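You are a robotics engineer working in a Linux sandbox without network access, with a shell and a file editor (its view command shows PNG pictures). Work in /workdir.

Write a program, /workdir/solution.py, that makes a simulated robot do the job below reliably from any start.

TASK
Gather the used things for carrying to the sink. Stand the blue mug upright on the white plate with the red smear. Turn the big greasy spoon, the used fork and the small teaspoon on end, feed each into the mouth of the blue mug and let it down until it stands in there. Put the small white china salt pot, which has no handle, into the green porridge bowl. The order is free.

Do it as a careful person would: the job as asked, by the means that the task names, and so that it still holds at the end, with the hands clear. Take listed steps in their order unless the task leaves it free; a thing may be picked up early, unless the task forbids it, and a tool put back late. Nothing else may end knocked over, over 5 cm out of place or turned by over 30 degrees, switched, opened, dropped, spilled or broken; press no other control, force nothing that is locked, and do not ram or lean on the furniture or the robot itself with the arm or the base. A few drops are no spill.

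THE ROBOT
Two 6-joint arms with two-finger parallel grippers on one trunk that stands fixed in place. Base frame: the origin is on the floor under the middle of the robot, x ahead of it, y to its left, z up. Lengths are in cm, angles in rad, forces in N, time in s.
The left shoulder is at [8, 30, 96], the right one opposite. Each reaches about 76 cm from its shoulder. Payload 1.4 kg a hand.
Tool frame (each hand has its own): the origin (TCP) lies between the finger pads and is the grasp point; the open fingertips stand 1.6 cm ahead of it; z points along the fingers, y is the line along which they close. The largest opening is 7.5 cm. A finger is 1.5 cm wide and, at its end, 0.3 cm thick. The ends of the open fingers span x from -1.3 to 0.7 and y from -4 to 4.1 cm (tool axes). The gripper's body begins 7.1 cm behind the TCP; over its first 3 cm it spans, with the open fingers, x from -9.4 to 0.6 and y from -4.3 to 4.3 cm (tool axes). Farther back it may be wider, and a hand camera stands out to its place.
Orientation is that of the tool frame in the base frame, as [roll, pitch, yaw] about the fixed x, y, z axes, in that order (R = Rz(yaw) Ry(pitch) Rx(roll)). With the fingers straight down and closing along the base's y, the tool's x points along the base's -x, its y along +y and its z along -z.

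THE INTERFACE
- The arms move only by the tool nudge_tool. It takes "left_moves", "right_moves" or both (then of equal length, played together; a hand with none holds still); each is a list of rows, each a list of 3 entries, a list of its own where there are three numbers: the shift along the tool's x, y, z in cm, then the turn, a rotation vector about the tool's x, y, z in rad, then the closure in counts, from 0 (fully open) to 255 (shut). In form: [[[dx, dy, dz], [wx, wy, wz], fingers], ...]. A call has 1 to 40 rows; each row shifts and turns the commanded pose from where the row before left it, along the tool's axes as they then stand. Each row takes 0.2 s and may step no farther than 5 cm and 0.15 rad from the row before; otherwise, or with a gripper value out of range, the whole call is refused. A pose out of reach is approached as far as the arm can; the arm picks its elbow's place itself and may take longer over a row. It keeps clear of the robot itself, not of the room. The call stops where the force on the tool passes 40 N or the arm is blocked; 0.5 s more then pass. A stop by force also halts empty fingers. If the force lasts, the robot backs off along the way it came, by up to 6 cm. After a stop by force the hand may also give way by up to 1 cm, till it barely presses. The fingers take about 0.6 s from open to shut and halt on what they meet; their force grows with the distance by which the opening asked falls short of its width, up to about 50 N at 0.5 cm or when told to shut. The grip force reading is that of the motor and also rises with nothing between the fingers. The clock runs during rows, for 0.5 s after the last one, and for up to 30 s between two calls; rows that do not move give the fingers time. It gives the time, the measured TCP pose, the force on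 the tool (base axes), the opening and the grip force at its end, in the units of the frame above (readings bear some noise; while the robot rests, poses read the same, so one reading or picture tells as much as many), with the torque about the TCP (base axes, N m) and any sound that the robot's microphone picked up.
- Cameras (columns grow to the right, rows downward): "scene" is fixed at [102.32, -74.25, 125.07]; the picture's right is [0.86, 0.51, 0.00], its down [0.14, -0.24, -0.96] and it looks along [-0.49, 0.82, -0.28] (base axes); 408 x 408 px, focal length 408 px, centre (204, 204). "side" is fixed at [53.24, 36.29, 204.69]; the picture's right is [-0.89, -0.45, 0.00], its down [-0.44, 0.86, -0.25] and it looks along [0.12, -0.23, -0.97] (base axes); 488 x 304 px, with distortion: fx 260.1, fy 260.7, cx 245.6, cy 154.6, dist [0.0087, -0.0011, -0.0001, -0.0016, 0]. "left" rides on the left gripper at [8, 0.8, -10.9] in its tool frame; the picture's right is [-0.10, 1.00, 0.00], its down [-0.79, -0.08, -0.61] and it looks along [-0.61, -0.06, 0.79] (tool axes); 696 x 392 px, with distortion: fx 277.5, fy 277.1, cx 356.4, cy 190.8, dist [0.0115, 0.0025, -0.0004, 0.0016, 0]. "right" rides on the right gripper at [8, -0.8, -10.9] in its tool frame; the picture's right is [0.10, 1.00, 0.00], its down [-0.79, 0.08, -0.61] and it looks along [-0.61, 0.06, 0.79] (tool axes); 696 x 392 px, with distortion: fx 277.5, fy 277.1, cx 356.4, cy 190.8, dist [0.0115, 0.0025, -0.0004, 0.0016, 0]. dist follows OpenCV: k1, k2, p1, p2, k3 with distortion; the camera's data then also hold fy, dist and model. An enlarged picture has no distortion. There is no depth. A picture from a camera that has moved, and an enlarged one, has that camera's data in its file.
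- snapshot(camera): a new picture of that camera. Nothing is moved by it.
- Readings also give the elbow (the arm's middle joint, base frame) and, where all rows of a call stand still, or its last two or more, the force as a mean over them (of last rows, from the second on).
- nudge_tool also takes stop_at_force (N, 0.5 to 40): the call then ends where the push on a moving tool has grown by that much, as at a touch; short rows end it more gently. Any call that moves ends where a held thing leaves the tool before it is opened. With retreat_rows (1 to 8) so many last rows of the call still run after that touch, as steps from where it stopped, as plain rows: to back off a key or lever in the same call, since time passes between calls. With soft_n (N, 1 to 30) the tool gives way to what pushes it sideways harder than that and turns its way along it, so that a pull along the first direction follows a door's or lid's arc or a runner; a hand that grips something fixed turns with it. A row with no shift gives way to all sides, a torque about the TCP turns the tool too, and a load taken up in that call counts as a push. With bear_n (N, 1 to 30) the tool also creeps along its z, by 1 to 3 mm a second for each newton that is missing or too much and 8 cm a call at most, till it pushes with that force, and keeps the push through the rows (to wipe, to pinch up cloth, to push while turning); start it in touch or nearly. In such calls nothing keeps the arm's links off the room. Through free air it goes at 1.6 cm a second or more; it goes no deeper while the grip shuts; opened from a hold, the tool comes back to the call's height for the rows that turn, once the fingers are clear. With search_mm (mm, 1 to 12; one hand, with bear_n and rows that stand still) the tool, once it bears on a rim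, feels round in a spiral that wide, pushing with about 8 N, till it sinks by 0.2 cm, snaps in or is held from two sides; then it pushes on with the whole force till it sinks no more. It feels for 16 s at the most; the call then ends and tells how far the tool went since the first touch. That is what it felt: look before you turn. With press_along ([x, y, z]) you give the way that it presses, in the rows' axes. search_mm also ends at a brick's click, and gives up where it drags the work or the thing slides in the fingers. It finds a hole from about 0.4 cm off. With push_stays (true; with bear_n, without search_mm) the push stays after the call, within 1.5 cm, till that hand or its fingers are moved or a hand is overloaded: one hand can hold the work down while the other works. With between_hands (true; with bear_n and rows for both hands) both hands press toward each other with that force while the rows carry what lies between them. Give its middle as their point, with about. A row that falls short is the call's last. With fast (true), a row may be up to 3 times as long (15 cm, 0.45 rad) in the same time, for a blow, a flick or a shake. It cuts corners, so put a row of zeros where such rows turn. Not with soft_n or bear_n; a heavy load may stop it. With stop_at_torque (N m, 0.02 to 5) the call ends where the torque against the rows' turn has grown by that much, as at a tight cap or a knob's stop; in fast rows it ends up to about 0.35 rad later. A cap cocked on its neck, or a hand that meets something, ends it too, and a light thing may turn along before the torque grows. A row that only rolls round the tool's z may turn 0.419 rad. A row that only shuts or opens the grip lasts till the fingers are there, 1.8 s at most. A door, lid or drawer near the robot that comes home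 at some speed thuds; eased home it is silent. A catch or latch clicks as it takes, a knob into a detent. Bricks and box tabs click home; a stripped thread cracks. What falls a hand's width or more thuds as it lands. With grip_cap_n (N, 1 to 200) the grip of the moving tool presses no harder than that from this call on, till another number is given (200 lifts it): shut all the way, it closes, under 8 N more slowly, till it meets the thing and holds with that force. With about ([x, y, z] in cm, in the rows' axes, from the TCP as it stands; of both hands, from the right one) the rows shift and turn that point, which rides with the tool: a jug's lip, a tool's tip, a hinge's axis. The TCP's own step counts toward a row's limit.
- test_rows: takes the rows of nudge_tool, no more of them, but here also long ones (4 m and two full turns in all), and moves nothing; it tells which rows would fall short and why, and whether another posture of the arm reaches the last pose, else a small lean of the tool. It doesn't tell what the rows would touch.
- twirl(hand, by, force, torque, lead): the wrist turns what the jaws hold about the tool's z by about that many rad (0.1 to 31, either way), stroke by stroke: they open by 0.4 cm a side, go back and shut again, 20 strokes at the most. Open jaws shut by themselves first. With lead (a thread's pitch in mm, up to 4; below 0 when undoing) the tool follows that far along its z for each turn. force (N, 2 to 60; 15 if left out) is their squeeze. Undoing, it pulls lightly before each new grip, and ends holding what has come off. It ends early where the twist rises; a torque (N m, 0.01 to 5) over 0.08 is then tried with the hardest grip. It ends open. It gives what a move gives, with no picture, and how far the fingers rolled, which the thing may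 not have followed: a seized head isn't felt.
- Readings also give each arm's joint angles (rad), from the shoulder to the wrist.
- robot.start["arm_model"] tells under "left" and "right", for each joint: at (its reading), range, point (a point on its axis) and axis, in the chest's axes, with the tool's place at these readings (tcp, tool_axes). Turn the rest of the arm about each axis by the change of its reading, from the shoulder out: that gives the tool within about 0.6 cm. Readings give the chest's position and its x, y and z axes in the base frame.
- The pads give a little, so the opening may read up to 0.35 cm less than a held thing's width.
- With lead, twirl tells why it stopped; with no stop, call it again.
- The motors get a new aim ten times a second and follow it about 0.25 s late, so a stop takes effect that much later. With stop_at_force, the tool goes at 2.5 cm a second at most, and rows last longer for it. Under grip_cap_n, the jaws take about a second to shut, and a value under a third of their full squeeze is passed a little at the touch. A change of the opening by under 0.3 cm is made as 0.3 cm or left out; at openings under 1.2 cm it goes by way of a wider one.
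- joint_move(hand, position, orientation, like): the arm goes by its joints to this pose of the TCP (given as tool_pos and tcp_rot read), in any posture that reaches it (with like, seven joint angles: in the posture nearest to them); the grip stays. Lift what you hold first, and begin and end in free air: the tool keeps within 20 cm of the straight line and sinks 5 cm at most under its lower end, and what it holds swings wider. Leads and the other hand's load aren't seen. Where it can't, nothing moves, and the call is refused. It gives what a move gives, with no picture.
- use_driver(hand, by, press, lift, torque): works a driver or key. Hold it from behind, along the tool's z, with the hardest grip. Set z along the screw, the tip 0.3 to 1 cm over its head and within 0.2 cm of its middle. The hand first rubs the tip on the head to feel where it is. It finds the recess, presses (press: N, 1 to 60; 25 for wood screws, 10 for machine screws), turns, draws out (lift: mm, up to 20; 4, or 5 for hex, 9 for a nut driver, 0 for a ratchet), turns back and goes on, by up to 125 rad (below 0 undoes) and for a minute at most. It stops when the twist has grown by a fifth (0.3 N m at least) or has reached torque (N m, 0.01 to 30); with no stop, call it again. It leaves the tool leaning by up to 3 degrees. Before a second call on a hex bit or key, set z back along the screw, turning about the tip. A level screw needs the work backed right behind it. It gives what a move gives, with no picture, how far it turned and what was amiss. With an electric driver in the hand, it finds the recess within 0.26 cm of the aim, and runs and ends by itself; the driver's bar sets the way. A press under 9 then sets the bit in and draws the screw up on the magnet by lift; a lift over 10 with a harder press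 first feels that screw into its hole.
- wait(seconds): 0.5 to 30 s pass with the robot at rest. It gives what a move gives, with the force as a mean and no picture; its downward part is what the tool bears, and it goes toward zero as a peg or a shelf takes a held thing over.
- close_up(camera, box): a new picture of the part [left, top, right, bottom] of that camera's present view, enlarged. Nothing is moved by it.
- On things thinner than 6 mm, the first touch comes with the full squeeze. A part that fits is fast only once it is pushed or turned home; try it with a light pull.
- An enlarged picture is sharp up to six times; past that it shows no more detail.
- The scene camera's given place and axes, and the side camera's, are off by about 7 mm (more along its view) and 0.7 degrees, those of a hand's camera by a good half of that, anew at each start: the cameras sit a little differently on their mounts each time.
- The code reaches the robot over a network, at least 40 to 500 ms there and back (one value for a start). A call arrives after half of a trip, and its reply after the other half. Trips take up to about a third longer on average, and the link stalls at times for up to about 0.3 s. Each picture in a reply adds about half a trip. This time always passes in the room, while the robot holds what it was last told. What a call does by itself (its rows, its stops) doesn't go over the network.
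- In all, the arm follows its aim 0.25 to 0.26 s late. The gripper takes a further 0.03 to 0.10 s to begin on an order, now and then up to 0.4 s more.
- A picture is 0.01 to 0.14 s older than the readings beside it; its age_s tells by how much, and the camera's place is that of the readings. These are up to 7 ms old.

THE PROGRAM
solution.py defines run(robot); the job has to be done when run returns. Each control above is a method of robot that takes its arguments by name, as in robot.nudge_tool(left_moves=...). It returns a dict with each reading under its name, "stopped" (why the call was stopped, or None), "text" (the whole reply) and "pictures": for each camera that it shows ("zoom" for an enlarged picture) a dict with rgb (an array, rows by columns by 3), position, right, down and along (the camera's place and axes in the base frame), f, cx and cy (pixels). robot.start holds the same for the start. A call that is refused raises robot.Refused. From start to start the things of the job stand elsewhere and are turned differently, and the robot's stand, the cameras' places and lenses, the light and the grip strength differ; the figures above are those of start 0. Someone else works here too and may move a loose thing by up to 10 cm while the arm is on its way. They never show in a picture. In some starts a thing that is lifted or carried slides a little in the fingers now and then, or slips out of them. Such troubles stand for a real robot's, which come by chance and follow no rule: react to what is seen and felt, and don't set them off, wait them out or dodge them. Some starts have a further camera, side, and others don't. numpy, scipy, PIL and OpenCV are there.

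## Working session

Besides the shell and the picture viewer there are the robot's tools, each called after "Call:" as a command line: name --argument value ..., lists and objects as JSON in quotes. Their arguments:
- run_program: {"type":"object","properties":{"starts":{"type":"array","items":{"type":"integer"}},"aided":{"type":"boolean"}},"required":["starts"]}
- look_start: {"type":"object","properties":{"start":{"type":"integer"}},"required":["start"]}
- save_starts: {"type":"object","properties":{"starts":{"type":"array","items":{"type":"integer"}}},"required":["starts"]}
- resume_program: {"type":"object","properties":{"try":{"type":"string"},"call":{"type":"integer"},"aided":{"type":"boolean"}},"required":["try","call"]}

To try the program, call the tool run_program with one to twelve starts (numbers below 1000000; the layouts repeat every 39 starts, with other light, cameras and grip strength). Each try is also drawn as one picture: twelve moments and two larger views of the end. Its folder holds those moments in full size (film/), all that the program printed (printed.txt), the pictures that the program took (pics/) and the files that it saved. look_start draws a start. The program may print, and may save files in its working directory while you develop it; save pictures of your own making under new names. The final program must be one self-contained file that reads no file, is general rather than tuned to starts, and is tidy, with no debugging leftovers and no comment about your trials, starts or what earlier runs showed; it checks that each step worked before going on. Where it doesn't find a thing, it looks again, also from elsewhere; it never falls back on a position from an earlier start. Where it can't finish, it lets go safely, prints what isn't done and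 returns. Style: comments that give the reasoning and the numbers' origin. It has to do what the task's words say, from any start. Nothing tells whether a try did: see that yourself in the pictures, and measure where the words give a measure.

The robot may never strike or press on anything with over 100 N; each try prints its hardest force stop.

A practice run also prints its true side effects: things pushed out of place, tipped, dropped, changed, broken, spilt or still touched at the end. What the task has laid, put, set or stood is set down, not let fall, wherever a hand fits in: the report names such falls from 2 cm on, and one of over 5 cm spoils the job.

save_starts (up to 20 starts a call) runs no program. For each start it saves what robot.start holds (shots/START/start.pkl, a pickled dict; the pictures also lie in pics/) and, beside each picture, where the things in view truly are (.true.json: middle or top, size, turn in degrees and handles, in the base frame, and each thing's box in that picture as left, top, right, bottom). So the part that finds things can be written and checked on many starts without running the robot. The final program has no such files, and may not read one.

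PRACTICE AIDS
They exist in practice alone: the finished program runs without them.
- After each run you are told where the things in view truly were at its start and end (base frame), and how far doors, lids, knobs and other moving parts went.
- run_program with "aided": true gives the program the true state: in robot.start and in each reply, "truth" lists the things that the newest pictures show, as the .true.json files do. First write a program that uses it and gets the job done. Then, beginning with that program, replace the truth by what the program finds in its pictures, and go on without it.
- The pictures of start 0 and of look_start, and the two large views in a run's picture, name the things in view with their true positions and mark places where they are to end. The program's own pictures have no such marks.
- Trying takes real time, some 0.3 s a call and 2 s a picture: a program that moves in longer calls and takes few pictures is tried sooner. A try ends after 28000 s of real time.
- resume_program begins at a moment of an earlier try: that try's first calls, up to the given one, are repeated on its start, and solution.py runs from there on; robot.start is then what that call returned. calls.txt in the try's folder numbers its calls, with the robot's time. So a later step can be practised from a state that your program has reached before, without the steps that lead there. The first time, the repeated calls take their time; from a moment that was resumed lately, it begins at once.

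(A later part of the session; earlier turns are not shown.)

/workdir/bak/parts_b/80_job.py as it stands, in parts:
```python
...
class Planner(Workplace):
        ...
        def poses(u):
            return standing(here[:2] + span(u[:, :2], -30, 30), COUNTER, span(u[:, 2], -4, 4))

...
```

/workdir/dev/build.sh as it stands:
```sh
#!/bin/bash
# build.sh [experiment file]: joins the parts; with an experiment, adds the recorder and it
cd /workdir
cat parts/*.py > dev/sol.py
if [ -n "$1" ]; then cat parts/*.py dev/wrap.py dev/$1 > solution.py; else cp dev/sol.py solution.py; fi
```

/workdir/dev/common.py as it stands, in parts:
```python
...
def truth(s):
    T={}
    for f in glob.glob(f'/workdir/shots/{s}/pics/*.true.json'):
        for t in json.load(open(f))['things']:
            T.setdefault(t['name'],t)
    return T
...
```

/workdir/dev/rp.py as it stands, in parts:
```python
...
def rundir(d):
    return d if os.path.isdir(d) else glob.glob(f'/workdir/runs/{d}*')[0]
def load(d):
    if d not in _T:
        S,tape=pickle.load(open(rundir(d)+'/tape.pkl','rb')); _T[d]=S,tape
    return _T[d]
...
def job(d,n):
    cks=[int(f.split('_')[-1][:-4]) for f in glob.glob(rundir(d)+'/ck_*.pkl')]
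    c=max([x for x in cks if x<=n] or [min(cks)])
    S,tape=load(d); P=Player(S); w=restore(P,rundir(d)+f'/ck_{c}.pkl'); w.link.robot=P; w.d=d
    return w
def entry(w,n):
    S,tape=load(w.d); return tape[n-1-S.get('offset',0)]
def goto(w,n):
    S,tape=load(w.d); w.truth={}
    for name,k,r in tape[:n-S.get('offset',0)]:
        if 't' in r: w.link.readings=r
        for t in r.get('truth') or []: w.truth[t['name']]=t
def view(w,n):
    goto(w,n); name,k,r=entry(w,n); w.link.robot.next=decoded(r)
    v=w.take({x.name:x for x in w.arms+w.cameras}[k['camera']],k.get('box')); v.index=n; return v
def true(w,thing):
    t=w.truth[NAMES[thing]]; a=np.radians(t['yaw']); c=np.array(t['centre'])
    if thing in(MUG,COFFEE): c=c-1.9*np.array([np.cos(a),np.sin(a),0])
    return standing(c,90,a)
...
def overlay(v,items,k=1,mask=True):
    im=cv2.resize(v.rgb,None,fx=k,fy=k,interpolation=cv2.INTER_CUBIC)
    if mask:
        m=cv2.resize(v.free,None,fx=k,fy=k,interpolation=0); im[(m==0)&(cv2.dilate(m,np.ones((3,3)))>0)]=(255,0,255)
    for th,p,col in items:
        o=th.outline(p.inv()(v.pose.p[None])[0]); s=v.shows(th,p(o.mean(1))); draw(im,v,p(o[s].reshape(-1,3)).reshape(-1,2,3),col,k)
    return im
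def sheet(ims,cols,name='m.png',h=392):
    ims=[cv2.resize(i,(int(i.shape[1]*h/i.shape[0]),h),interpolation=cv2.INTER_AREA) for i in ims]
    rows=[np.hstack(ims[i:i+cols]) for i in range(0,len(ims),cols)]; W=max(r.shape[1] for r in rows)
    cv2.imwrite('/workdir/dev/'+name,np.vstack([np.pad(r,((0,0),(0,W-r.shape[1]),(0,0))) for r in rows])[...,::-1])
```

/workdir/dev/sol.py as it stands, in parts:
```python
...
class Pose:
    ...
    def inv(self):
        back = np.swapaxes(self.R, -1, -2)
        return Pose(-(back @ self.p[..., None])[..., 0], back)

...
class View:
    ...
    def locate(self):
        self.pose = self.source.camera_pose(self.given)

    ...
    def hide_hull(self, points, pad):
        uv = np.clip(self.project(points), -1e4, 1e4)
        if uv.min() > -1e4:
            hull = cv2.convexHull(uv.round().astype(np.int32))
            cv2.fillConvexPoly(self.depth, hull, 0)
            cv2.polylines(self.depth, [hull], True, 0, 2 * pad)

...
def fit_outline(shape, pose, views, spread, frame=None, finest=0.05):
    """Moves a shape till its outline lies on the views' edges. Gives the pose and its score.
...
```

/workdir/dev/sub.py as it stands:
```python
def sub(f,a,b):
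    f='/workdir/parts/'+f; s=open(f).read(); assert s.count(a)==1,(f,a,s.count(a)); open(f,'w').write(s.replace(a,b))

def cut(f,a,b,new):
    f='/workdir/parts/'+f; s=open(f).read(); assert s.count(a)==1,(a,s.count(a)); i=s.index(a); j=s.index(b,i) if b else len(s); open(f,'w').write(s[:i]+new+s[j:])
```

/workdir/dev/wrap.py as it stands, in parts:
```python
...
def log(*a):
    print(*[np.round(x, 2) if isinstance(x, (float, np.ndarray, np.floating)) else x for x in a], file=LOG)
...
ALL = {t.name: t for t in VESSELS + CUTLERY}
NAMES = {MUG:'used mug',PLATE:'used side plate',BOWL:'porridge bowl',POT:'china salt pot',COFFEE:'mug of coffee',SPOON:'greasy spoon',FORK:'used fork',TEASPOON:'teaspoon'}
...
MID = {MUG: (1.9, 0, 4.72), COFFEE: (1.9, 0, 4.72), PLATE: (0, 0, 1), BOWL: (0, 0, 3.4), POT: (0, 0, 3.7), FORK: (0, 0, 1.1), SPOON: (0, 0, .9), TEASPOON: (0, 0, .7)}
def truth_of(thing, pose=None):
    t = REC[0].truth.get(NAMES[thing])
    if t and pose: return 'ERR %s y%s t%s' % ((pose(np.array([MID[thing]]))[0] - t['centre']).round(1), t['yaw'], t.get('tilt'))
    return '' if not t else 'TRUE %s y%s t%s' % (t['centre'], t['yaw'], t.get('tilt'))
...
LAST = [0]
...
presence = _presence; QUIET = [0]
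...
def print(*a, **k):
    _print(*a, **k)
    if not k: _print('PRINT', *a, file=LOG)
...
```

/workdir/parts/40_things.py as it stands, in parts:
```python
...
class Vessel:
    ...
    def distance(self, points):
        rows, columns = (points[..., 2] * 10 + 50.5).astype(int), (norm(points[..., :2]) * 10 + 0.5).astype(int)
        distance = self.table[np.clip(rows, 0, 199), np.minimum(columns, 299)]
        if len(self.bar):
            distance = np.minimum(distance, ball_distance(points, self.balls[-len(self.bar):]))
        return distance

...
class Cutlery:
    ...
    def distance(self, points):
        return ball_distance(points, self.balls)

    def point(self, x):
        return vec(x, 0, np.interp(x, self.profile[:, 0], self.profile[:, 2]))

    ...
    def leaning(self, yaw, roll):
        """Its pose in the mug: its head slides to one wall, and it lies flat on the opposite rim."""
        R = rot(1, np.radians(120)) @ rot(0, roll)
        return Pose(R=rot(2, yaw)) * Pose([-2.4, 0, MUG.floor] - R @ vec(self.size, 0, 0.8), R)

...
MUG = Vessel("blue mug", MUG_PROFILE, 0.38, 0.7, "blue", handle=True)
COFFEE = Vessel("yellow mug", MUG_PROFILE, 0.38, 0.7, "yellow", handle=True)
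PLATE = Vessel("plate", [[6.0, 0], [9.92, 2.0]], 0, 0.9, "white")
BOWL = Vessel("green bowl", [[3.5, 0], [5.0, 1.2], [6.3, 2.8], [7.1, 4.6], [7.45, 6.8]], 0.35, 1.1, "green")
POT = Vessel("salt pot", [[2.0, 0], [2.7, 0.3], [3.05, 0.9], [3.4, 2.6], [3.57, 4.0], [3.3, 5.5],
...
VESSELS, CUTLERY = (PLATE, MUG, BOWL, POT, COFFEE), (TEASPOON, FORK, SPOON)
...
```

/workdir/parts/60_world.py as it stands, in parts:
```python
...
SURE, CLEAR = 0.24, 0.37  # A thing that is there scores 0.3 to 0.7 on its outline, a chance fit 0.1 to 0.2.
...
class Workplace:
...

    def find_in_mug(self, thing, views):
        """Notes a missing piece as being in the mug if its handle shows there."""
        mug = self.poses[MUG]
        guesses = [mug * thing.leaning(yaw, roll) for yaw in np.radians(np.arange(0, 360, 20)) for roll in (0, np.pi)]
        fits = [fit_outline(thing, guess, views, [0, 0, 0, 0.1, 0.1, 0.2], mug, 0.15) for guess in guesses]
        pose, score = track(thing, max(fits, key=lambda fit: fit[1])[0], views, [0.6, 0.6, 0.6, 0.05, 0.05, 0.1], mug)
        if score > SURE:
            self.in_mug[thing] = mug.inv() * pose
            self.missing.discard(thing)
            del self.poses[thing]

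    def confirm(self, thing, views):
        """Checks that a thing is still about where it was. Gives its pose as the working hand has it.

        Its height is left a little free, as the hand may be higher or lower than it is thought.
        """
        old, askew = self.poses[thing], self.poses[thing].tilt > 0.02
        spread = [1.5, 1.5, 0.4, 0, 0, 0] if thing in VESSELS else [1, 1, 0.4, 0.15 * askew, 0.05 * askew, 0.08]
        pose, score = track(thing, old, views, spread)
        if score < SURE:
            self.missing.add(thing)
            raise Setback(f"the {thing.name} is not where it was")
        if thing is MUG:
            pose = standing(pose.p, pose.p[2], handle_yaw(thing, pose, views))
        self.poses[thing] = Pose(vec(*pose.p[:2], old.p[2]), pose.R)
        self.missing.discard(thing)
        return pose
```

```bash
cd /workdir && cat parts/90_run.py; cat dev/lg; cat dev/rp.py
```

```text
# --------------------------------------------------------------------------------------------
# The job
# --------------------------------------------------------------------------------------------

TRIES = 9  # For each thing. Putting it down to take it anew counts as one.


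class Job(Planner):
    def is_home(self, thing):
        if thing in CUTLERY:
            return thing in self.in_mug
        known, home = self.known(), HOMES[thing]
        # Up to 3.3 cm from the middle, the mug is on the plate's flat and the pot in the bowl.
        return thing in known and home in known and norm((known[thing].p - known[home].p)[:2]) < 3.3

    def take_hold(self, arm, thing, hold, tool):
        """Closes in on a thing, with a last look from 4 cm off, and shuts the jaws on it."""
        planned = self.poses[thing]
        before = arm.ik(tool.shifted(hold.way_out(tool)))[0]
        self.watch(arm, [before], planned(thing.hull))
        arm.open_to(hold.opening)
        self.travel(arm, before)
        arm.settle(tool.shifted(hold.way_out(tool)), 0.5)
        seen = self.confirm(thing, self.glance(planned(thing.hull), arm))
        tool = tool.shifted(seen.p - planned.p) if thing in VESSELS else self.poses[thing] * planned.inv() * tool
        arm.settle(tool.shifted(hold.way_out(tool)), 0.25)
        arm.hold = hold
        self.missing.add(thing)  # From here on a mishap may shift it.
        if thing in VESSELS:
            arm.move(tool)
            arm.open_to(0)
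        else:
            arm.move(tool.shifted(1.2 * UP))
            arm.touch_down(2, 1.8, then=[1.8, 1.8, 1.8, 0, 0, 0, 0])
        if not arm.grips():
            raise Setback(f"the {thing.name} is not between the jaws")
        arm.load, arm.grasp = thing, arm.pose.inv() * seen
        self.missing.discard(thing)
        del self.poses[thing]

    def pick_up(self, arm, thing, tool):
        self.take_hold(arm, thing, HOLDS[thing], tool)
        tool = arm.pose
        slide = self.plan_slide(arm, thing, tool * arm.grasp)
        if slide.any():
            arm.move(tool.shifted(slide + 0.3 * UP), 0.3)
        arm.move(tool.shifted(slide + arm.hold.lift * UP), 0.4)  # The load makes the arm sag by over 1 cm.
        self.measure_load(arm, self.glance((arm.pose * arm.grasp)(thing.hull), arm))

    def draw_mug_nearer(self):
        arm, hold, tool, slide = self.plan_draw()
        self.take_hold(arm, MUG, hold, tool)
        # The load makes the arm sag by more than this lift, so the mug keeps to the worktop.
        arm.glide(arm.pose.shifted(slide + hold.lift * UP), 0.7)
        arm.touch_down(2, 0.5)
        self.release(arm, COUNTER)
        self.confirm(MUG, self.glance(self.poses[MUG](MUG.hull), arm))

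    def measure_load(self, arm, views):
        """Finds how the load sits in the jaws; it may have slid or turned in them."""
        thing, slack, held = arm.load, np.array(arm.hold.slack), arm.pose * arm.grasp
        if not arm.grips():
            raise Setback(f"the {thing.name} is no longer between the jaws")
        pose, score = track(thing, held, views, slack, arm.pose)
        if score < CLEAR:
            # A flat handle may also have been turned on edge or over by the jaws.
            for roll in np.pi / 2 * np.arange(4 if thing in CUTLERY else 1):
                for view in views:
                    view.locate()
                rolled = held * Pose(UP) * Pose(R=rot(0, roll)) * Pose(-UP)
                other, other_score = track(thing, rolled, views, 2.5 * slack, arm.pose)
                between = thing.distance((other.inv() * arm.pose)(PADS * [1, arm.gap / 2, 1])).min() < 0.8
                if between and other_score - 0.05 > score:
                    pose, score = other, other_score - 0.05
        if score > SURE:
            arm.grasp = arm.pose.inv() * pose
        elif thing in CUTLERY:  # China cannot have moved far while the jaws' gap is right.
            raise Setback(f"the {thing.name} cannot be made out in the hand")

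    def lower(self, arm, goal, feel, short):
        """Lowers the load, the last `feel` cm by touch. It may come to bear up to `short` too high."""
        thing, above = arm.load, arm.pose
        arm.move(goal.shifted(feel * UP) * arm.grasp.inv(), 0.25)
        for force in (3, 4) if thing is MUG else (1, 2):  # The mug weighs about 3 N.
            arm.touch_down(force, feel)
            feel = (arm.pose * arm.grasp).p[2] - goal.p[2]
            if feel < 0.5:
                break
        if feel > short:  # It bears on something else, unless it has slid down in the jaws.
            self.measure_load(arm, self.glance(goal(thing.hull), arm))
            if (arm.pose * arm.grasp).p[2] - goal.p[2] > short:
                arm.glide(above)
                raise Setback(f"the {thing.name} does not go down far enough")

    def release(self, arm, height):
        """Lets go of the load, and notes it as standing there at a height."""
        thing, pose, arm.load = arm.load, arm.pose * arm.grasp, None
        self.poses[thing] = standing(pose.p, height, pose.yaw)
        self.missing.add(thing)
        arm.let_go()

    def lay_aside(self, arm):
        thing, goal = arm.load, self.plan_rest(arm)
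        above = goal.shifted(4 * UP)
        self.watch(arm, [arm.ik(above * arm.grasp.inv())[0]], goal(thing.hull))
        self.carry(arm, above)
        self.lower(arm, goal, 2.5, 2.5)
        self.release(arm, COUNTER)
        self.confirm(thing, self.glance(goal(thing.hull), arm))

    def put_in(self, arm):
        """Takes the load over its home, measures both there, and lets it down."""
        thing, home = arm.load, HOMES[arm.load]
        cost, plan, goal, above = self.plan_homing(arm)
        for look in range(4):
            if cost > 1.4 * WORKABLE:  # With some grace, as each look changes the cost a little.
                return self.lay_aside(arm)
            if look and norm(above(thing.hull) - (arm.pose * arm.grasp)(thing.hull)).max() < 1.5:
                break
            scene = np.vstack([self.poses[home](home.hull), above(thing.hull)])
            if look == 0:
                self.watch(arm, [arm.ik(pose * arm.grasp.inv())[0] for pose in (goal, above)], scene)
            self.carry(arm, above)
            arm.settle(above * arm.grasp.inv(), 0.4)
            views = self.glance(scene, arm)
            self.measure_load(arm, views)
            self.confirm(home, views)
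            cost, plan, goal, above = self.plan_homing(arm, plan)
        else:
            raise Setback(f"the {thing.name} does not stay put in the hand")
        arm.settle(above * arm.grasp.inv(), 0.25)
        # A piece's head may come to bear on the heads of those that are in already.
        self.lower(arm, goal, *((2.0, 1.5) if thing in VESSELS else (7.0, 3.5)))
        self.release(arm, self.poses[home].p[2] + home.floor)
        views = self.glance(np.vstack([self.poses[home](home.hull), goal(thing.hull)]), arm)
        if thing in VESSELS:
            self.confirm(thing, views)
        else:
            self.confirm(MUG, views)
            self.find_in_mug(thing, views)

    def bring(self, thing, misses):
        """One try at bringing a thing home, or at least nearer to that."""
        arm = next((arm for arm in self.arms if arm.load), None)
        if arm and misses >= 2:
            return self.lay_aside(arm)
        for each in (HOMES[thing], thing):
            if each in self.missing:
                self.seek(each)
        if self.is_home(thing):
            return
        if arm is None:
            grasp = self.plan_grasp(thing)
            if grasp is None and thing is MUG:
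                return self.draw_mug_nearer()
            if grasp is None:
                self.missing.add(thing)  # It may have been seen wrongly.
                raise Setback(f"no hand gets at the {thing.name}")
            arm, tool = grasp
            self.pick_up(arm, thing, tool)
        self.put_in(arm)

    def recover(self):
        """After a setback: notes a load that has slipped out, and frees a hand that has none."""
        for arm in self.arms:
            if arm.load:
                arm.open_to(0)
                if not arm.grips() or arm.hold is not HOLDS[arm.load]:
                    self.release(arm, COUNTER)
            elif arm.hold:
                arm.let_go()

    def finish(self):
        """Empties the hands and takes them clear, then looks whether the china is still in place."""
        for arm in self.arms:
            if arm.load and not self.attempt(self.lay_aside, arm) and arm.load:
                self.attempt(arm.touch_down, 2, 10)  # The last resort: down onto whatever is below.
                self.attempt(self.release, arm, COUNTER)
            self.attempt(self.withdraw, arm)
        for thing in (POT, MUG):
            if self.is_home(thing):
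                views = self.glance(np.vstack([self.poses[each](each.hull) for each in (thing, HOMES[thing])]))
                self.attempt(self.confirm, thing, views)

    def attempt(self, step, *arguments):
        try:
            step(*arguments)
            return True
        except Setback as setback:
            print(f"Setback: {setback}.")
        try:
            self.recover()
        except Setback as setback:
            print(f"Setback: {setback}.")
        return False

    def work(self):
        tries, misses = dict.fromkeys(HOMES, TRIES), 0

        def to_do():
            return [thing for thing in HOMES if tries[thing] > 0 and not self.is_home(thing)]

        while to_do():
            thing = next((arm.load for arm in self.arms if arm.load), to_do()[0])
            tries[thing] -= 1
            misses = 0 if self.attempt(self.bring, thing, misses) else misses + 1
            if not any(arm.load for arm in self.arms):
                misses = 0
            if not to_do() or tries[thing] <= 0:
                self.finish()


def run(robot):
    job = Job(robot)
    if job.attempt(job.survey) or job.attempt(job.survey):
        job.work()
    for thing, home in HOMES.items():
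        if not job.is_home(thing):
            print(f"Not done: the {thing.name} has not been put {'on' if home is PLATE else 'into'} the {home.name}.")
#!/bin/bash
# lg run from to : terse log between line numbers
sed -n "${2:-1},${3:-999}p" /workdir/runs/$1*/log.txt | grep -v -e 'watch(' -e 'CHECKPOINT' -e 'plan_slide.*\[0. 0. 0.\]' -e ' put_in(.*) $' -e ' pick_up(.*) $' ${4:+-e "$4"} | sed -E 's/settle\([^)]*\)/settle/; s/plan_homing\(([a-z]*)[^)]*\) -> \(([0-9.]*) \[[^]]*\]/plan_homing(\1) \2/; s/measure_load\([^)]*\)\)/measure_load/; s/ +/ /g' | cut -c1-200
"""offline replay from a checkpoint: at(d, n) gives a Job as at checkpoint <= n and the views since"""
import os,sys,glob,pickle,time
src=open('/workdir/dev/sol.py').read()+open('/workdir/dev/wrap.py').read().replace("open('log.txt', 'w', buffering=1)","open(os.devnull,'w')")
exec(compile(src,'sol.py','exec'))
np.set_printoptions(suppress=True,linewidth=200,precision=2)
_T={}
def rundir(d):
    return d if os.path.isdir(d) else glob.glob(f'/workdir/runs/{d}*')[0]
def load(d):
    if d not in _T:
        S,tape=pickle.load(open(rundir(d)+'/tape.pkl','rb')); _T[d]=S,tape
    return _T[d]
def decoded(r):
    for p in r.get('pictures',{}).values():
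        if p['rgb'].ndim<3: p['rgb']=cv2.imdecode(p['rgb'],cv2.IMREAD_COLOR)
    return r
class Player:
    class Refused(Exception): pass
    def __init__(s,S): s.start=S; s.next=None
    def snapshot(s,**k): return s.next
    def close_up(s,**k): return s.next
def job(d,n):
    cks=[int(f.split('_')[-1][:-4]) for f in glob.glob(rundir(d)+'/ck_*.pkl')]
    c=max([x for x in cks if x<=n] or [min(cks)])
    S,tape=load(d); P=Player(S); w=restore(P,rundir(d)+f'/ck_{c}.pkl'); w.link.robot=P; w.d=d
    return w
def entry(w,n):
    S,tape=load(w.d); return tape[n-1-S.get('offset',0)]
def goto(w,n):
    S,tape=load(w.d); w.truth={}
    for name,k,r in tape[:n-S.get('offset',0)]:
        if 't' in r: w.link.readings=r
        for t in r.get('truth') or []: w.truth[t['name']]=t
def view(w,n):
    goto(w,n); name,k,r=entry(w,n); w.link.robot.next=decoded(r)
    v=w.take({x.name:x for x in w.arms+w.cameras}[k['camera']],k.get('box')); v.index=n; return v
def true(w,thing):
    t=w.truth[NAMES[thing]]; a=np.radians(t['yaw']); c=np.array(t['centre'])
    if thing in(MUG,COFFEE): c=c-1.9*np.array([np.cos(a),np.sin(a),0])
    return standing(c,90,a)
def draw(im,v,segs,col=(255,0,0),k=1):
    for a,b in v.project(segs):
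        if abs(a).max()<5000 and abs(b).max()<5000: cv2.line(im,tuple(((a+.5)*k*16-8).astype(int)),tuple(((b+.5)*k*16-8).astype(int)),col,1,cv2.LINE_AA,4)
def overlay(v,items,k=1,mask=True):
    im=cv2.resize(v.rgb,None,fx=k,fy=k,interpolation=cv2.INTER_CUBIC)
    if mask:
        m=cv2.resize(v.free,None,fx=k,fy=k,interpolation=0); im[(m==0)&(cv2.dilate(m,np.ones((3,3)))>0)]=(255,0,255)
    for th,p,col in items:
        o=th.outline(p.inv()(v.pose.p[None])[0]); s=v.shows(th,p(o.mean(1))); draw(im,v,p(o[s].reshape(-1,3)).reshape(-1,2,3),col,k)
    return im
def sheet(ims,cols,name='m.png',h=392):
    ims=[cv2.resize(i,(int(i.shape[1]*h/i.shape[0]),h),interpolation=cv2.INTER_AREA) for i in ims]
    rows=[np.hstack(ims[i:i+cols]) for i in range(0,len(ims),cols)]; W=max(r.shape[1] for r in rows)
    cv2.imwrite('/workdir/dev/'+name,np.vstack([np.pad(r,((0,0),(0,W-r.shape[1]),(0,0))) for r in rows])[...,::-1])
```

```bash
cd /workdir && dev/build.sh exp7.py && grep -n "BROUGHT\|CHECKPOINT\|lower(\|END" runs/012_start50/log.txt | head -40; cat > dev/t_lean.py <<'EOF'
exec(open('/workdir/dev/rp.py').read())
for th in CUTLERY:
    p=th.leaning(0,0)
    print(th.name, 'head', p(th.point(np.array([th.size]))), 'handle', p(th.point(np.array([-th.size]))), 'min dist', MUG.distance(p(th.hull)).min())
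EOF
python3 dev/t_lean.py
```

```text
11:CHECKPOINT 45 salt pot
35:BROUGHT salt pot True t 190.2 TRUE [74.7, 36.4, 94.5] y138.0 t0
36:CHECKPOINT 88 blue mug
60:BROUGHT blue mug True t 246.7 TRUE [55.7, 4.0, 95.4] y-130.0 t0
61:CHECKPOINT 126 fork
86:BROUGHT fork True t 322.0 TRUE [58.9, 3.6, 99.4] y142.0 t61 ('fork', '[57.78 4.11 100.24 y160 t78.5]', 'ERR [-1.3  1.6  1.1] y142.0 t61')
87:CHECKPOINT 168 big spoon
108:BROUGHT big spoon False t 382.4 TRUE [49.6, -34.8, 90.9] y-141.0 t0 ('fork', '[57.78 4.11 100.24 y160 t78.5]', 'ERR [-1.3  1.6  1.1] y142.0 t61')
109:CHECKPOINT 195 big spoon
135:BROUGHT big spoon True t 448.5 TRUE [59.7, 4.8, 99.2] y158.0 t55 ('fork', '[57.82 4.11 100.24 y164 t78.5]', 'ERR [-1.3  1.6  1.1] y142.0 t61') ('big spoon', '[58.05 5.40 99.86 y178 t67.9]', 'ERR [-2.5  0.6  1. ] y158.0 t55')
136:CHECKPOINT 231 teaspoon
164:CHECKPOINT 268 blue mug
169:BROUGHT blue mug True t 573.4 TRUE [55.7, 4.0, 95.4] y-130.0 t0 ('fork', '[57.87 4.16 100.24 y164 t78.5]', 'ERR [-1.3  1.6  1.1] y142.0 t61') ('big spoon', '[58.10 5.45 99.86 y178 t67.9]', 'ERR [-2.2  1.2  1.1] y152.0 t54') ('teaspoon', '[56.86 5.41 97.72 y174 t67.9]', 'ERR [-1.8 -0.1  0.5] y165.0 t55')
172:END 285 calls 1113.53 s real 94.59 s cpu
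teaspoon head [[-2.26  0.    0.62]] handle [[ 4.1   0.   13.11]] min dist 0.1
fork head [[-1.27  0.    0.05]] handle [[ 6.92  0.   17.84]] min dist 0.1
big spoon head [[-1.97  0.    0.45]] handle [[ 6.62  0.   17.32]] min dist 0.1
```

```bash
cd /workdir && cat > dev/t_lean.py <<'EOF'
exec(open('/workdir/dev/rp.py').read())
import re
ims=[]
for d in sys.argv[1:]:
    L=open(rundir(d)+'/log.txt').read().split('\n')
    cks=[int(l.split()[1]) for l in L if l.startswith('CHECKPOINT')]
    br=[l for l in L if l.startswith('BROUGHT') or l.startswith('CHECKPOINT')]
    for a,b in zip(br,br[1:]):
        m=re.match(r'BROUGHT (fork|big spoon|teaspoon) True',a)
        if m and b.startswith('CHECKPOINT'):
            n=int(b.split()[1]); th=ALL[m.group(1)]
            w=job(d,n); vs=[]
            k=n
            while entry(w,k)[0] not in('close_up','snapshot'): k-=1
            while entry(w,k)[0] in('close_up','snapshot'): vs.append(k); k-=1
            vs=[view(w,k) for k in vs[::-1]]
            for t in CUTLERY:
                w2=job(d,n); w2.poses[t]=Pose(); w2.missing.add(t); was=t in w2.in_mug; w2.in_mug.pop(t,None)
                for v in vs: v.locate()
                t0=time.time(); w2.find_in_mug(t,vs); goto(w2,n)
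                tr=w2.truth[NAMES[t]]
                print(d,n,t.name,'in' if was else '--','->',t in w2.in_mug,'%.2f'%LAST[0], truth_of(t,w2.poses[MUG]*w2.in_mug[t]) if 0 else '', (w2.poses[MUG]*w2.in_mug[t])(np.array([MID[t]]))[0]-tr['centre'] if t in w2.in_mug else '', '%.1fs'%(time.time()-t0),flush=True)
                if t is th and t in w2.in_mug: ims+= [overlay(v,[(t,w2.poses[MUG]*w2.in_mug[t],(255,0,0))]) for v in vs]
sheet(ims[:12],4,h=300)
EOF
python3 dev/t_lean.py 012_start50 012_start41
```

```text
012_start50 168 teaspoon -- -> True 0.37  [10.75 25.84  6.85] 3.4s
012_start50 168 fork in -> True 0.42  [-0.32 -0.14  0.85] 4.7s
012_start50 168 big spoon -- -> True 0.36  [-2.56 15.13  8.74] 4.1s
012_start50 231 teaspoon -- -> True 0.39  [10.21 26.74  8.  ] 2.6s
012_start50 231 fork in -> True 0.36  [-0.1   0.87  0.23] 3.6s
012_start50 231 big spoon in -> True 0.39  [-2.11  0.51  0.23] 3.3s
012_start41 166 teaspoon -- -> True 0.44  [12.65 33.55  7.69] 3.1s
012_start41 166 fork in -> True 0.45  [-0.5  -0.12  0.23] 4.5s
012_start41 166 big spoon -- -> True 0.32  [ 4.19 15.96  9.64] 4.0s
012_start41 315 teaspoon -- -> True 0.39  [12.85 34.66  7.59] 2.6s
012_start41 315 fork in -> True 0.46  [0.39 0.75 0.19] 3.8s
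012_start41 315 big spoon in -> True 0.60  [-0.56 -0.36  0.07] 3.0s
```

View /workdir/dev/m.png

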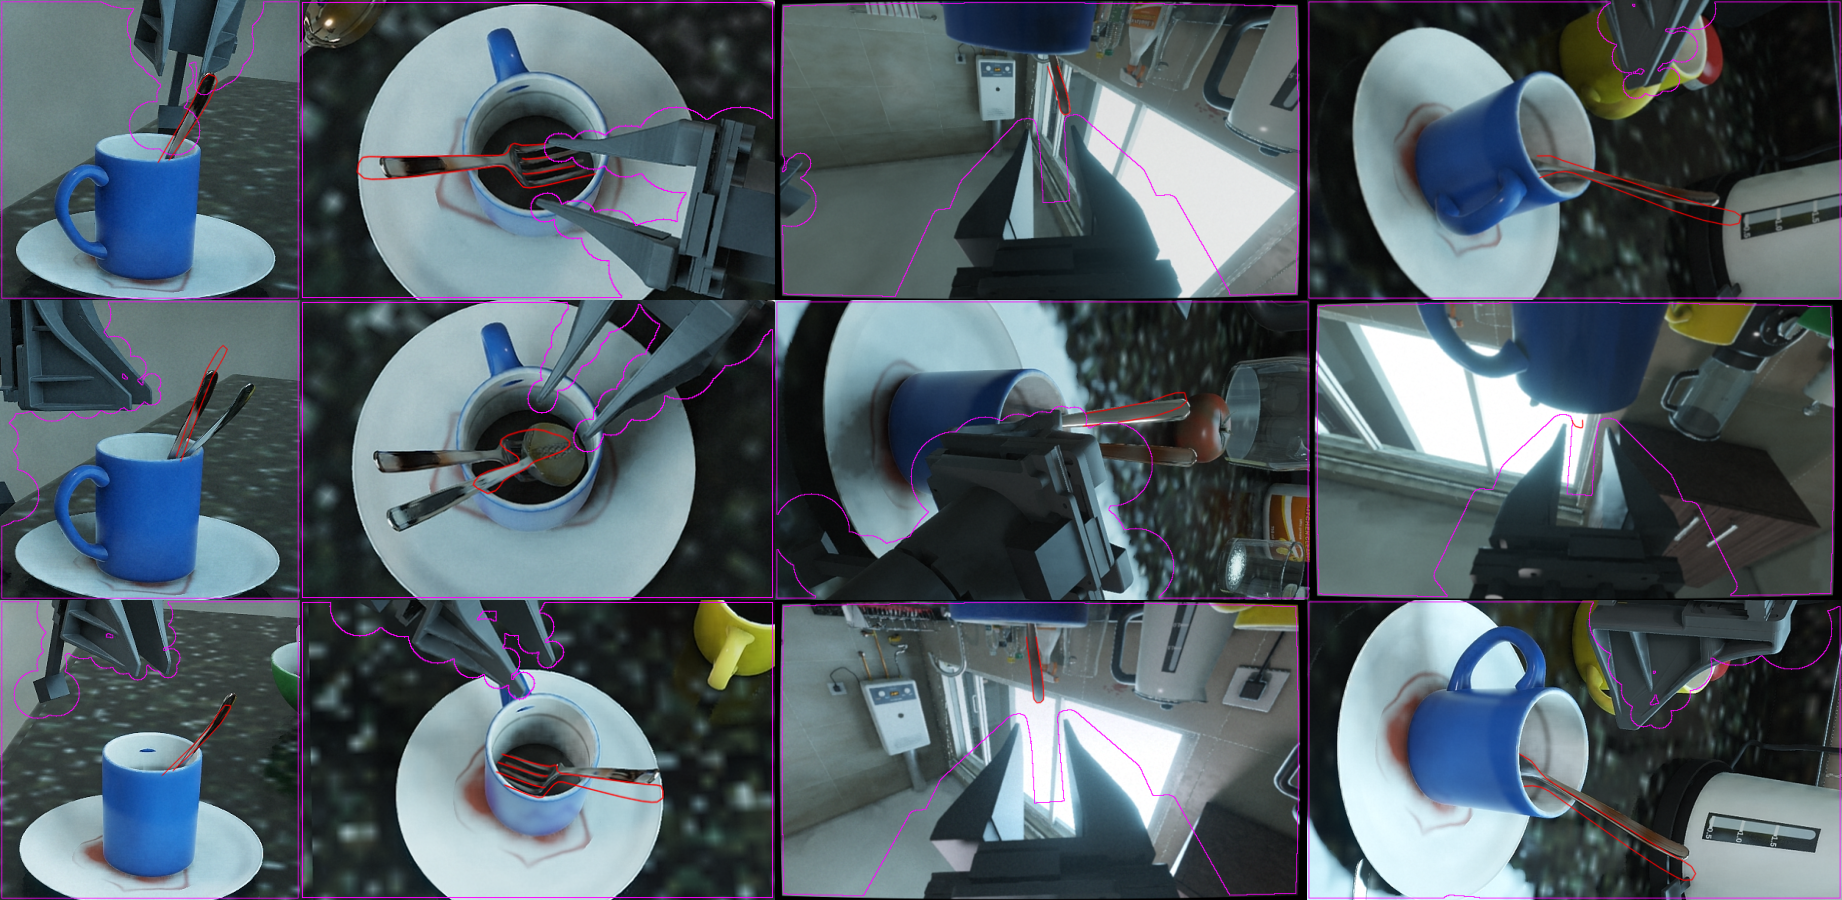

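```bash
cd /workdir && grep -h "BROUGHT.*True" runs/01[12]*/log.txt | cut -c1-80
```

```text
BROUGHT salt pot True t 163.9 TRUE [62.8, 36.7, 94.5] y-82.0 t0
BROUGHT blue mug True t 213.4 TRUE [50.0, 4.8, 95.4] y-3.0 t0
BROUGHT fork True t 275.9 TRUE [50.9, 4.8, 99.4] y180.0 t60 ('fork', '[51.20 4.2
BROUGHT big spoon True t 337.7 TRUE [50.6, 5.6, 99.5] y-176.0 t60 ('fork', '[51.
BROUGHT teaspoon True t 401.8 TRUE [49.1, 5.7, 97.8] y-174.0 t59 ('fork', '[51.0
BROUGHT salt pot True t 175.1 TRUE [74.8, 28.1, 94.5] y147.0 t0
BROUGHT blue mug True t 226.1 TRUE [54.3, -0.2, 95.4] y-20.0 t0
BROUGHT fork True t 279.0 TRUE [54.6, -1.3, 99.4] y141.0 t60 ('fork', '[54.93 -1
BROUGHT big spoon True t 367.3 TRUE [58.9, 2.5, 99.5] y173.0 t59 ('fork', '[59.9
BROUGHT teaspoon True t 424.2 TRUE [57.7, 3.0, 97.5] y-174.0 t57 ('fork', '[59.9
BROUGHT salt pot True t 150.8 TRUE [72.4, 31.0, 94.5] y11.0 t0
BROUGHT blue mug True t 210.9 TRUE [57.0, -2.5, 95.4] y105.0 t0
BROUGHT fork True t 269.5 TRUE [59.6, -5.9, 99.4] y142.0 t61 ('fork', '[59.43 -4
BROUGHT big spoon True t 545.1 TRUE [60.4, -4.7, 99.2] y162.0 t54 ('fork', '[59.
BROUGHT teaspoon True t 602.8 TRUE [58.5, -4.4, 97.7] y164.0 t57 ('fork', '[59.1
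BROUGHT salt pot True t 190.2 TRUE [74.7, 36.4, 94.5] y138.0 t0
BROUGHT blue mug True t 246.7 TRUE [55.7, 4.0, 95.4] y-130.0 t0
BROUGHT fork True t 322.0 TRUE [58.9, 3.6, 99.4] y142.0 t61 ('fork', '[57.78 4.1
BROUGHT big spoon True t 448.5 TRUE [59.7, 4.8, 99.2] y158.0 t55 ('fork', '[57.8
BROUGHT blue mug True t 573.4 TRUE [55.7, 4.0, 95.4] y-130.0 t0 ('fork', '[57.87
BROUGHT salt pot True t 159.9 TRUE [25.2, 84.4, 94.5] y21.0 t0
BROUGHT blue mug True t 218.2 TRUE [40.2, 45.5, 95.4] y-90.0 t0
BROUGHT fork True t 276.5 TRUE [41.9, 49.4, 99.5] y-121.0 t61 ('fork', '[41.79 4
BROUGHT big spoon True t 423.9 TRUE [41.5, 49.0, 99.5] y-123.0 t59 ('fork', '[41
BROUGHT teaspoon True t 615.0 TRUE [40.4, 47.6, 98.0] y-123.0 t62 ('fork', '[41.
BROUGHT salt pot True t 149.9 TRUE [78.2, -34.9, 94.5] y-131.0 t0
BROUGHT blue mug True t 192.4 TRUE [43.0, -43.1, 95.4] y154.0 t0
BROUGHT fork True t 245.8 TRUE [47.0, -45.1, 99.4] y151.0 t60 ('fork', '[46.70 -
BROUGHT big spoon True t 298.5 TRUE [46.7, -45.8, 99.1] y137.0 t53 ('fork', '[46
BROUGHT teaspoon True t 349.0 TRUE [45.2, -44.6, 97.8] y133.0 t56 ('fork', '[46.
```

```bash
cd /workdir && python3 - <<'EOF'
import json,glob
for t in json.load(open(glob.glob('shots/4/pics/*scene.true.json')[0])) if isinstance(json.load(open(glob.glob('shots/4/pics/*scene.true.json')[0])),list) else json.load(open(glob.glob('shots/4/pics/*scene.true.json')[0])).get('things'):
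    print({k:v for k,v in t.items() if k!='box'})
EOF
cat > dev/t2.py <<'EOF'
exec(open('/workdir/dev/rp.py').read())
for th in CUTLERY:
  for roll in (0,np.pi):
    p=th.leaning(0,roll)
    h=p(th.hull); k=abs(h[:,2]-9.5).argmin()
    print(th.name, roll,'mid', p(np.array([MID[th]]))[0]+[0,0,90.7], 'low', h[:,2].min(), 'at rim', h[k])
EOF
python3 dev/t2.py
```

```text
{'name': 'used mug', 'centre': [61.4, -27.5, 94.7], 'size': [11.6, 7.8, 9.5], 'yaw': -47.0, 'tilt': 0, 'foot_top_z': [90.0, 99.5], 'handles': [[65.0, -31.5, 95.5]]}
{'name': 'used side plate', 'centre': [52.0, 0.0, 91.0], 'size': [20.0, 19.7, 2.0], 'yaw': -90.0, 'tilt': 0, 'foot_top_z': [90.0, 92.0]}
{'name': 'greasy spoon', 'centre': [47.0, -17.0, 90.9], 'size': [18.9, 3.9, 1.8], 'yaw': -90.0, 'tilt': 0, 'foot_top_z': [90.0, 91.8], 'handles': [[47.0, -14.4, 90.8]]}
{'name': 'mug dirty', 'top': [60.2, -26.2, 90.7], 'size': [5.1, 5.1], 'yaw': -47.0}
{'name': 'teaspoon', 'centre': [41.0, -21.8, 90.7], 'size': [14.0, 2.9, 1.4], 'yaw': -87.0, 'tilt': 0, 'foot_top_z': [90.0, 91.4], 'handles': [[40.9, -19.9, 90.7]]}
{'name': 'used fork', 'centre': [41.3, 22.9, 91.1], 'size': [19.5, 2.5, 2.2], 'yaw': 164.0, 'tilt': 0, 'foot_top_z': [90.0, 92.2], 'handles': [[43.9, 22.1, 90.7]]}
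{'name': 'china salt pot', 'centre': [43.6, 40.1, 93.7], 'size': [7.2, 7.0, 7.4], 'yaw': 126.0, 'tilt': 0, 'foot_top_z': [90.0, 97.4]}
{'name': 'porridge bowl', 'centre': [73.9, 28.4, 93.4], 'size': [15.0, 14.8, 6.8], 'yaw': -3.0, 'tilt': 0, 'foot_top_z': [90.0, 96.8]}
{'name': 'top drawer', 'centre': [57.5, -41.6, 77.4], 'handles': [[33.7, -41.5, 81.4]], 'moves': 'slides', 'axis': [-1.0, 0.0, 0.0], 'now': 0.0, 'shut_open': [0.0, 42.0]}
{'name': 'mug of coffee', 'centre': [69.0, 11.5, 94.7], 'size': [11.6, 7.8, 9.5], 'yaw': -120.0, 'tilt': 0, 'foot_top_z': [90.0, 99.5], 'handles': [[66.3, 6.9, 95.5]]}
{'name': 'second drawer', 'centre': [57.4, -41.6, 60.9], 'handles': [[33.7, -41.5, 65.2]], 'moves': 'slides', 'axis': [-1.0, 0.0, 0.0], 'now': 0.0, 'shut_open': [0.0, 42.0]}
{'name': 'right crockery cupboard door', 'centre': [37.7, 6.5, 49.0], 'handles': [[33.8, 23.2, 77.2]], 'moves': 'turns', 'axis': [0.0, 0.0, 1.0], 'pivot': [37.1, -15.5, 10.4], 'now': 0.0, 'shut_open': [0.0, 90.0]}
{'name': 'kitchen scale tare button', 'centre': [64.7, 52.1, 91.9], 'handles': [[64.7, 52.1, 92.1]], 'moves': 'slides', 'axis': [0.0, 0.0, -1.0], 'now': -0.0, 'shut_open': [0.0, 0.2]}
teaspoon 0 mid [ 1.01  0.   97.51] low 0.6185185185185187 at rim [2.25 0.38 9.31]
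teaspoon 3.141592653589793 mid [ 1.19  0.   97.41] low 0.7814814814814817 at rim [ 3.01 -0.4   9.36]
fork 0 mid [ 2.73  0.   99.69] low 0.05000000000000071 at rim [2.98 0.33 9.49]
fork 3.141592653589793 mid [ 2.22 -0.   99.99] low 1.3499999999999988 at rim [ 2.16 -0.31  9.29]
big spoon 0 mid [ 2.41  0.   99.53] low 0.4499999999999993 at rim [3.1  0.4  9.44]
big spoon 3.141592653589793 mid [ 2.24 -0.   99.63] low 0.9500000000000002 at rim [ 2.05 -0.37  9.37]
```

```bash
cd /workdir && cat dev/sub.py && python3 - <<'EOF'
import sys; sys.path.insert(0,'dev')
from sub import *
sub('parts/40_things.py','[9.92, 2.0]], 0, 0.9, "white")','[9.92, 2.0]], 0, 0.7, "white")')
sub('parts/40_things.py','[7.45, 6.8]], 0.35, 1.1, "green")','[7.45, 6.8]], 0.35, 0.8, "green")')
cut('parts/60_world.py','    def find_in_mug(','    def confirm(','''    def find_in_mug(self, thing, views):
        """Notes a missing piece as being in the mug if one more handle shows there."""
        mug, found = self.poses[MUG], {}
        for piece in [*self.in_mug, thing]:  # Those that were in already may have been nudged.
            guesses = [mug * piece.leaning(yaw, roll) for yaw in np.radians(np.arange(0, 360, 20))
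                       for roll in (0, np.pi)]
            fits = [fit_outline(piece, guess, views, [0, 0, 0, 0.1, 0.1, 0.2], mug, 0.15) for guess in guesses]
            pose = max(fits, key=lambda fit: fit[1])[0]
            pose = fit_outline(piece, pose, views, [0.6, 0.6, 0.6, 0.05, 0.05, 0.1], mug)[0]
            found[piece], score = mug.inv() * pose, presence(piece, pose, views)
            for view in views:  # No handle counts twice.
                view.hide_hull(pose(piece.hull[piece.hull[:, 0] < 0]), 2)
                view.fields = {}
        if score > SURE:
            self.in_mug = found
            self.missing.discard(thing)
            del self.poses[thing]

''')
EOF
dev/build.sh exp7.py
python3 - <<'EOF'
s=open('/workdir/dev/t_lean.py').read()
s=s.replace("vs=[view(w,k) for k in vs[::-1]]","ks=vs[::-1]")
s=s.replace("for v in vs: v.locate()","vs=[view(w,k) for k in ks]")
s=s.replace("for t in CUTLERY:","for t in [x for x in CUTLERY if x is th or x not in w.in_mug]:")
s=s.replace("ims+= [overlay(v,[(t,w2.poses[MUG]*w2.in_mug[t],(255,0,0))]) for v in vs]","ims+= [overlay(view(w,k),[(x,w2.poses[MUG]*p,(255,0,0)) for x,p in w2.in_mug.items()]) for k in ks]")
s=s.replace("ims[:12]","ims[-16:]")
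open('/workdir/dev/t_lean.py','w').write(s)
EOF
python3 dev/t_lean.py 012_start50 012_start41 012_start51 012_start61 011_start4 011_start26
```

```text
def sub(f,a,b):
    f='/workdir/parts/'+f; s=open(f).read(); assert s.count(a)==1,(f,a,s.count(a)); open(f,'w').write(s.replace(a,b))

def cut(f,a,b,new):
    f='/workdir/parts/'+f; s=open(f).read(); assert s.count(a)==1,(a,s.count(a)); i=s.index(a); j=s.index(b,i) if b else len(s); open(f,'w').write(s[:i]+new+s[j:])
012_start50 168 teaspoon -- -> True 0.37  [10.75 25.84  6.85] 3.2s
012_start50 168 fork in -> True 0.42  [-0.32 -0.14  0.85] 4.8s
012_start50 168 big spoon -- -> True 0.36  [-2.56 15.13  8.74] 4.5s
012_start50 231 teaspoon -- -> True 0.39  [10.21 26.74  8.  ] 2.7s
012_start50 231 big spoon in -> True 0.51  [-0.65  0.1  -0.18] 3.2s
012_start41 166 teaspoon -- -> True 0.46  [12.77 33.63  7.93] 3.0s
012_start41 166 fork in -> True 0.41  [-0.04  0.32  0.55] 4.5s
012_start41 166 big spoon -- -> True 0.36  [ 4.06 16.47  8.71] 3.9s
012_start41 315 teaspoon -- -> True 0.43  [12.98 35.16  7.89] 2.9s
012_start41 315 big spoon in -> True 0.59  [-0.5  -0.37  0.29] 3.5s
012_start51 150 teaspoon -- -> True 0.57  [-18.23  31.19   6.88] 2.6s
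012_start51 150 fork in -> True 0.52  [ 0.52 -0.18  0.03] 4.0s
012_start51 150 big spoon -- -> True 0.54  [-6.78 15.88  8.46] 3.3s
012_start51 223 teaspoon -- -> True 0.41  [-18.43  30.7    7.79] 3.7s
012_start51 223 big spoon in -> True 0.50  [ 0.4   0.1  -0.11] 4.2s
012_start61 152 teaspoon -- -> True 0.48  [32.97 12.28  7.87] 2.8s
012_start61 152 fork in -> True 0.60  [ 0.23 -0.25  0.24] 3.6s
012_start61 152 big spoon -- -> True 0.45  [13.96 14.05  8.95] 3.4s
012_start61 186 teaspoon -- -> True 0.51  [32.17 12.44  7.53] 3.1s
012_start61 186 big spoon in -> True 0.49  [1.   0.34 0.49] 4.1s
011_start4 162 teaspoon -- -> True 0.52  [13.24 20.37  8.03] 2.9s
011_start4 162 fork in -> True 0.56  [-0.22  0.01 -0.06] 4.1s
011_start4 162 big spoon -- -> True 0.34  [ 7.13 15.52  8.65] 3.6s
011_start4 215 teaspoon -- -> True 0.56  [17.02 24.34  7.86] 2.4s
011_start4 215 big spoon in -> True 0.54  [-0.17  0.08  0.21] 3.2s
011_start26 149 teaspoon -- -> True 0.42  [13.2  31.47  7.88] 2.5s
011_start26 149 fork in -> True 0.64  [-0.36 -0.11 -0.21] 3.3s
011_start26 149 big spoon -- -> True 0.33  [-5.55 24.63  7.92] 2.5s
011_start26 186 teaspoon -- -> True 0.50  [13.13 31.76  7.89] 2.6s
011_start26 186 big spoon in -> True 0.60  [-0.41 -0.01 -0.23] 3.6sTraceback (most recent call last):
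  File "<stdin>", line 3, in <module>
  File "/workdir/dev/sub.py", line 2, in sub
    f='/workdir/parts/'+f; s=open(f).read(); assert s.count(a)==1,(f,a,s.count(a)); open(f,'w').write(s.replace(a,b))
                             ~~~~^^^
FileNotFoundError: [Errno 2] No such file or directory: '/workdir/parts/parts/40_things.py'
```

```bash
cd /workdir && python3 - <<'EOF'
import sys; sys.path.insert(0,'dev')
from sub import *
sub('40_things.py','[9.92, 2.0]], 0, 0.9, "white")','[9.92, 2.0]], 0, 0.7, "white")')
sub('40_things.py','[7.45, 6.8]], 0.35, 1.1, "green")','[7.45, 6.8]], 0.35, 0.8, "green")')
cut('60_world.py','    def find_in_mug(','    def confirm(','''    def find_in_mug(self, thing, views):
        """Notes a missing piece as being in the mug if one more handle shows there."""
        mug, found = self.poses[MUG], {}
        for piece in [*self.in_mug, thing]:  # Those that were in already may have been nudged.
            guesses = [mug * piece.leaning(yaw, roll) for yaw in np.radians(np.arange(0, 360, 20))
                       for roll in (0, np.pi)]
            fits = [fit_outline(piece, guess, views, [0, 0, 0, 0.1, 0.1, 0.2], mug, 0.15) for guess in guesses]
            pose = max(fits, key=lambda fit: fit[1])[0]
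            pose = fit_outline(piece, pose, views, [0.6, 0.6, 0.6, 0.05, 0.05, 0.1], mug)[0]
            found[piece], score = mug.inv() * pose, presence(piece, pose, views)
            for view in views:  # No handle counts twice.
                view.hide_hull(pose(piece.hull[piece.hull[:, 0] < 0]), 2)
                view.fields = {}
        if score > SURE:
            self.in_mug = found
            self.missing.discard(thing)
            del self.poses[thing]

''')
EOF
dev/build.sh exp7.py
python3 dev/t_lean.py 012_start50 012_start41 012_start51 012_start61 011_start4 011_start26
```

```text
012_start50 168 teaspoon -- -> True 0.32  [10.63 25.82  7.05] 7.4s
012_start50 168 fork in -> True 0.43  [-0.58  0.1   0.53] 4.8s
012_start50 168 big spoon -- -> True 0.25  [-3.91 17.63  9.75] 8.1s
012_start50 231 teaspoon -- -> True 0.33  [ 9.66 25.98  7.05] 10.2s
012_start50 231 big spoon in -> True 0.32  [-2.01  0.47  0.88] 7.0s
012_start41 166 teaspoon -- -> True 0.31  [12.38 34.03  6.64] 7.4s
012_start41 166 fork in -> True 0.35  [-0.37 -0.47  0.54] 4.5s
012_start41 166 big spoon -- -> True 0.33  [ 3.94 16.16  9.02] 7.8s
012_start41 315 teaspoon -- -> True 0.32  [12.23 34.64  6.74] 9.8s
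012_start41 315 big spoon in -> True 0.39  [-0.69 -0.04  0.53] 7.8s
012_start51 150 teaspoon -- -> True 0.39  [-18.43  30.28   6.34] 6.2s
012_start51 150 fork in -> True 0.47  [ 0.65 -0.26  0.34] 3.8s
012_start51 150 big spoon -- -> False 0.19   7.4s
012_start51 223 teaspoon -- -> True 0.40  [-18.61  29.93   7.03] 12.9s
012_start51 223 big spoon in -> True 0.50  [ 0.6  -0.17 -0.21] 8.3s
012_start61 152 teaspoon -- -> True 0.33  [28.86 13.36  7.33] 6.7s
012_start61 152 fork in -> True 0.56  [ 0.31 -0.16  0.19] 3.9s
012_start61 152 big spoon -- -> True 0.36  [ 7.96 17.31  8.39] 7.2s
012_start61 186 teaspoon -- -> True 0.57  [31.83 12.36  7.3 ] 10.2s
012_start61 186 big spoon in -> True 0.54  [ 0.84 -0.41  0.33] 8.8s
011_start4 162 teaspoon -- -> True 0.37  [12.71 20.85  6.79] 6.7s
011_start4 162 fork in -> True 0.51  [-0.16 -0.02  0.08] 3.7s
011_start4 162 big spoon -- -> True 0.25  [ 1.77 15.81  8.51] 8.2s
011_start4 215 teaspoon -- -> True 0.42  [12.48 25.13  7.2 ] 9.6s
011_start4 215 big spoon in -> True 0.56  [-0.15  0.06  0.22] 6.3s
011_start26 149 teaspoon -- -> False 0.15   6.2s
011_start26 149 fork in -> True 0.67  [-0.24 -0.1   0.11] 3.8s
011_start26 149 big spoon -- -> True 0.34  [-5.59 24.43  8.51] 6.1s
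011_start26 186 teaspoon -- -> True 0.43  [12.02 32.14  7.1 ] 9.5s
011_start26 186 big spoon in -> True 0.49  [-0.44 -0.66 -0.01] 7.8s
```

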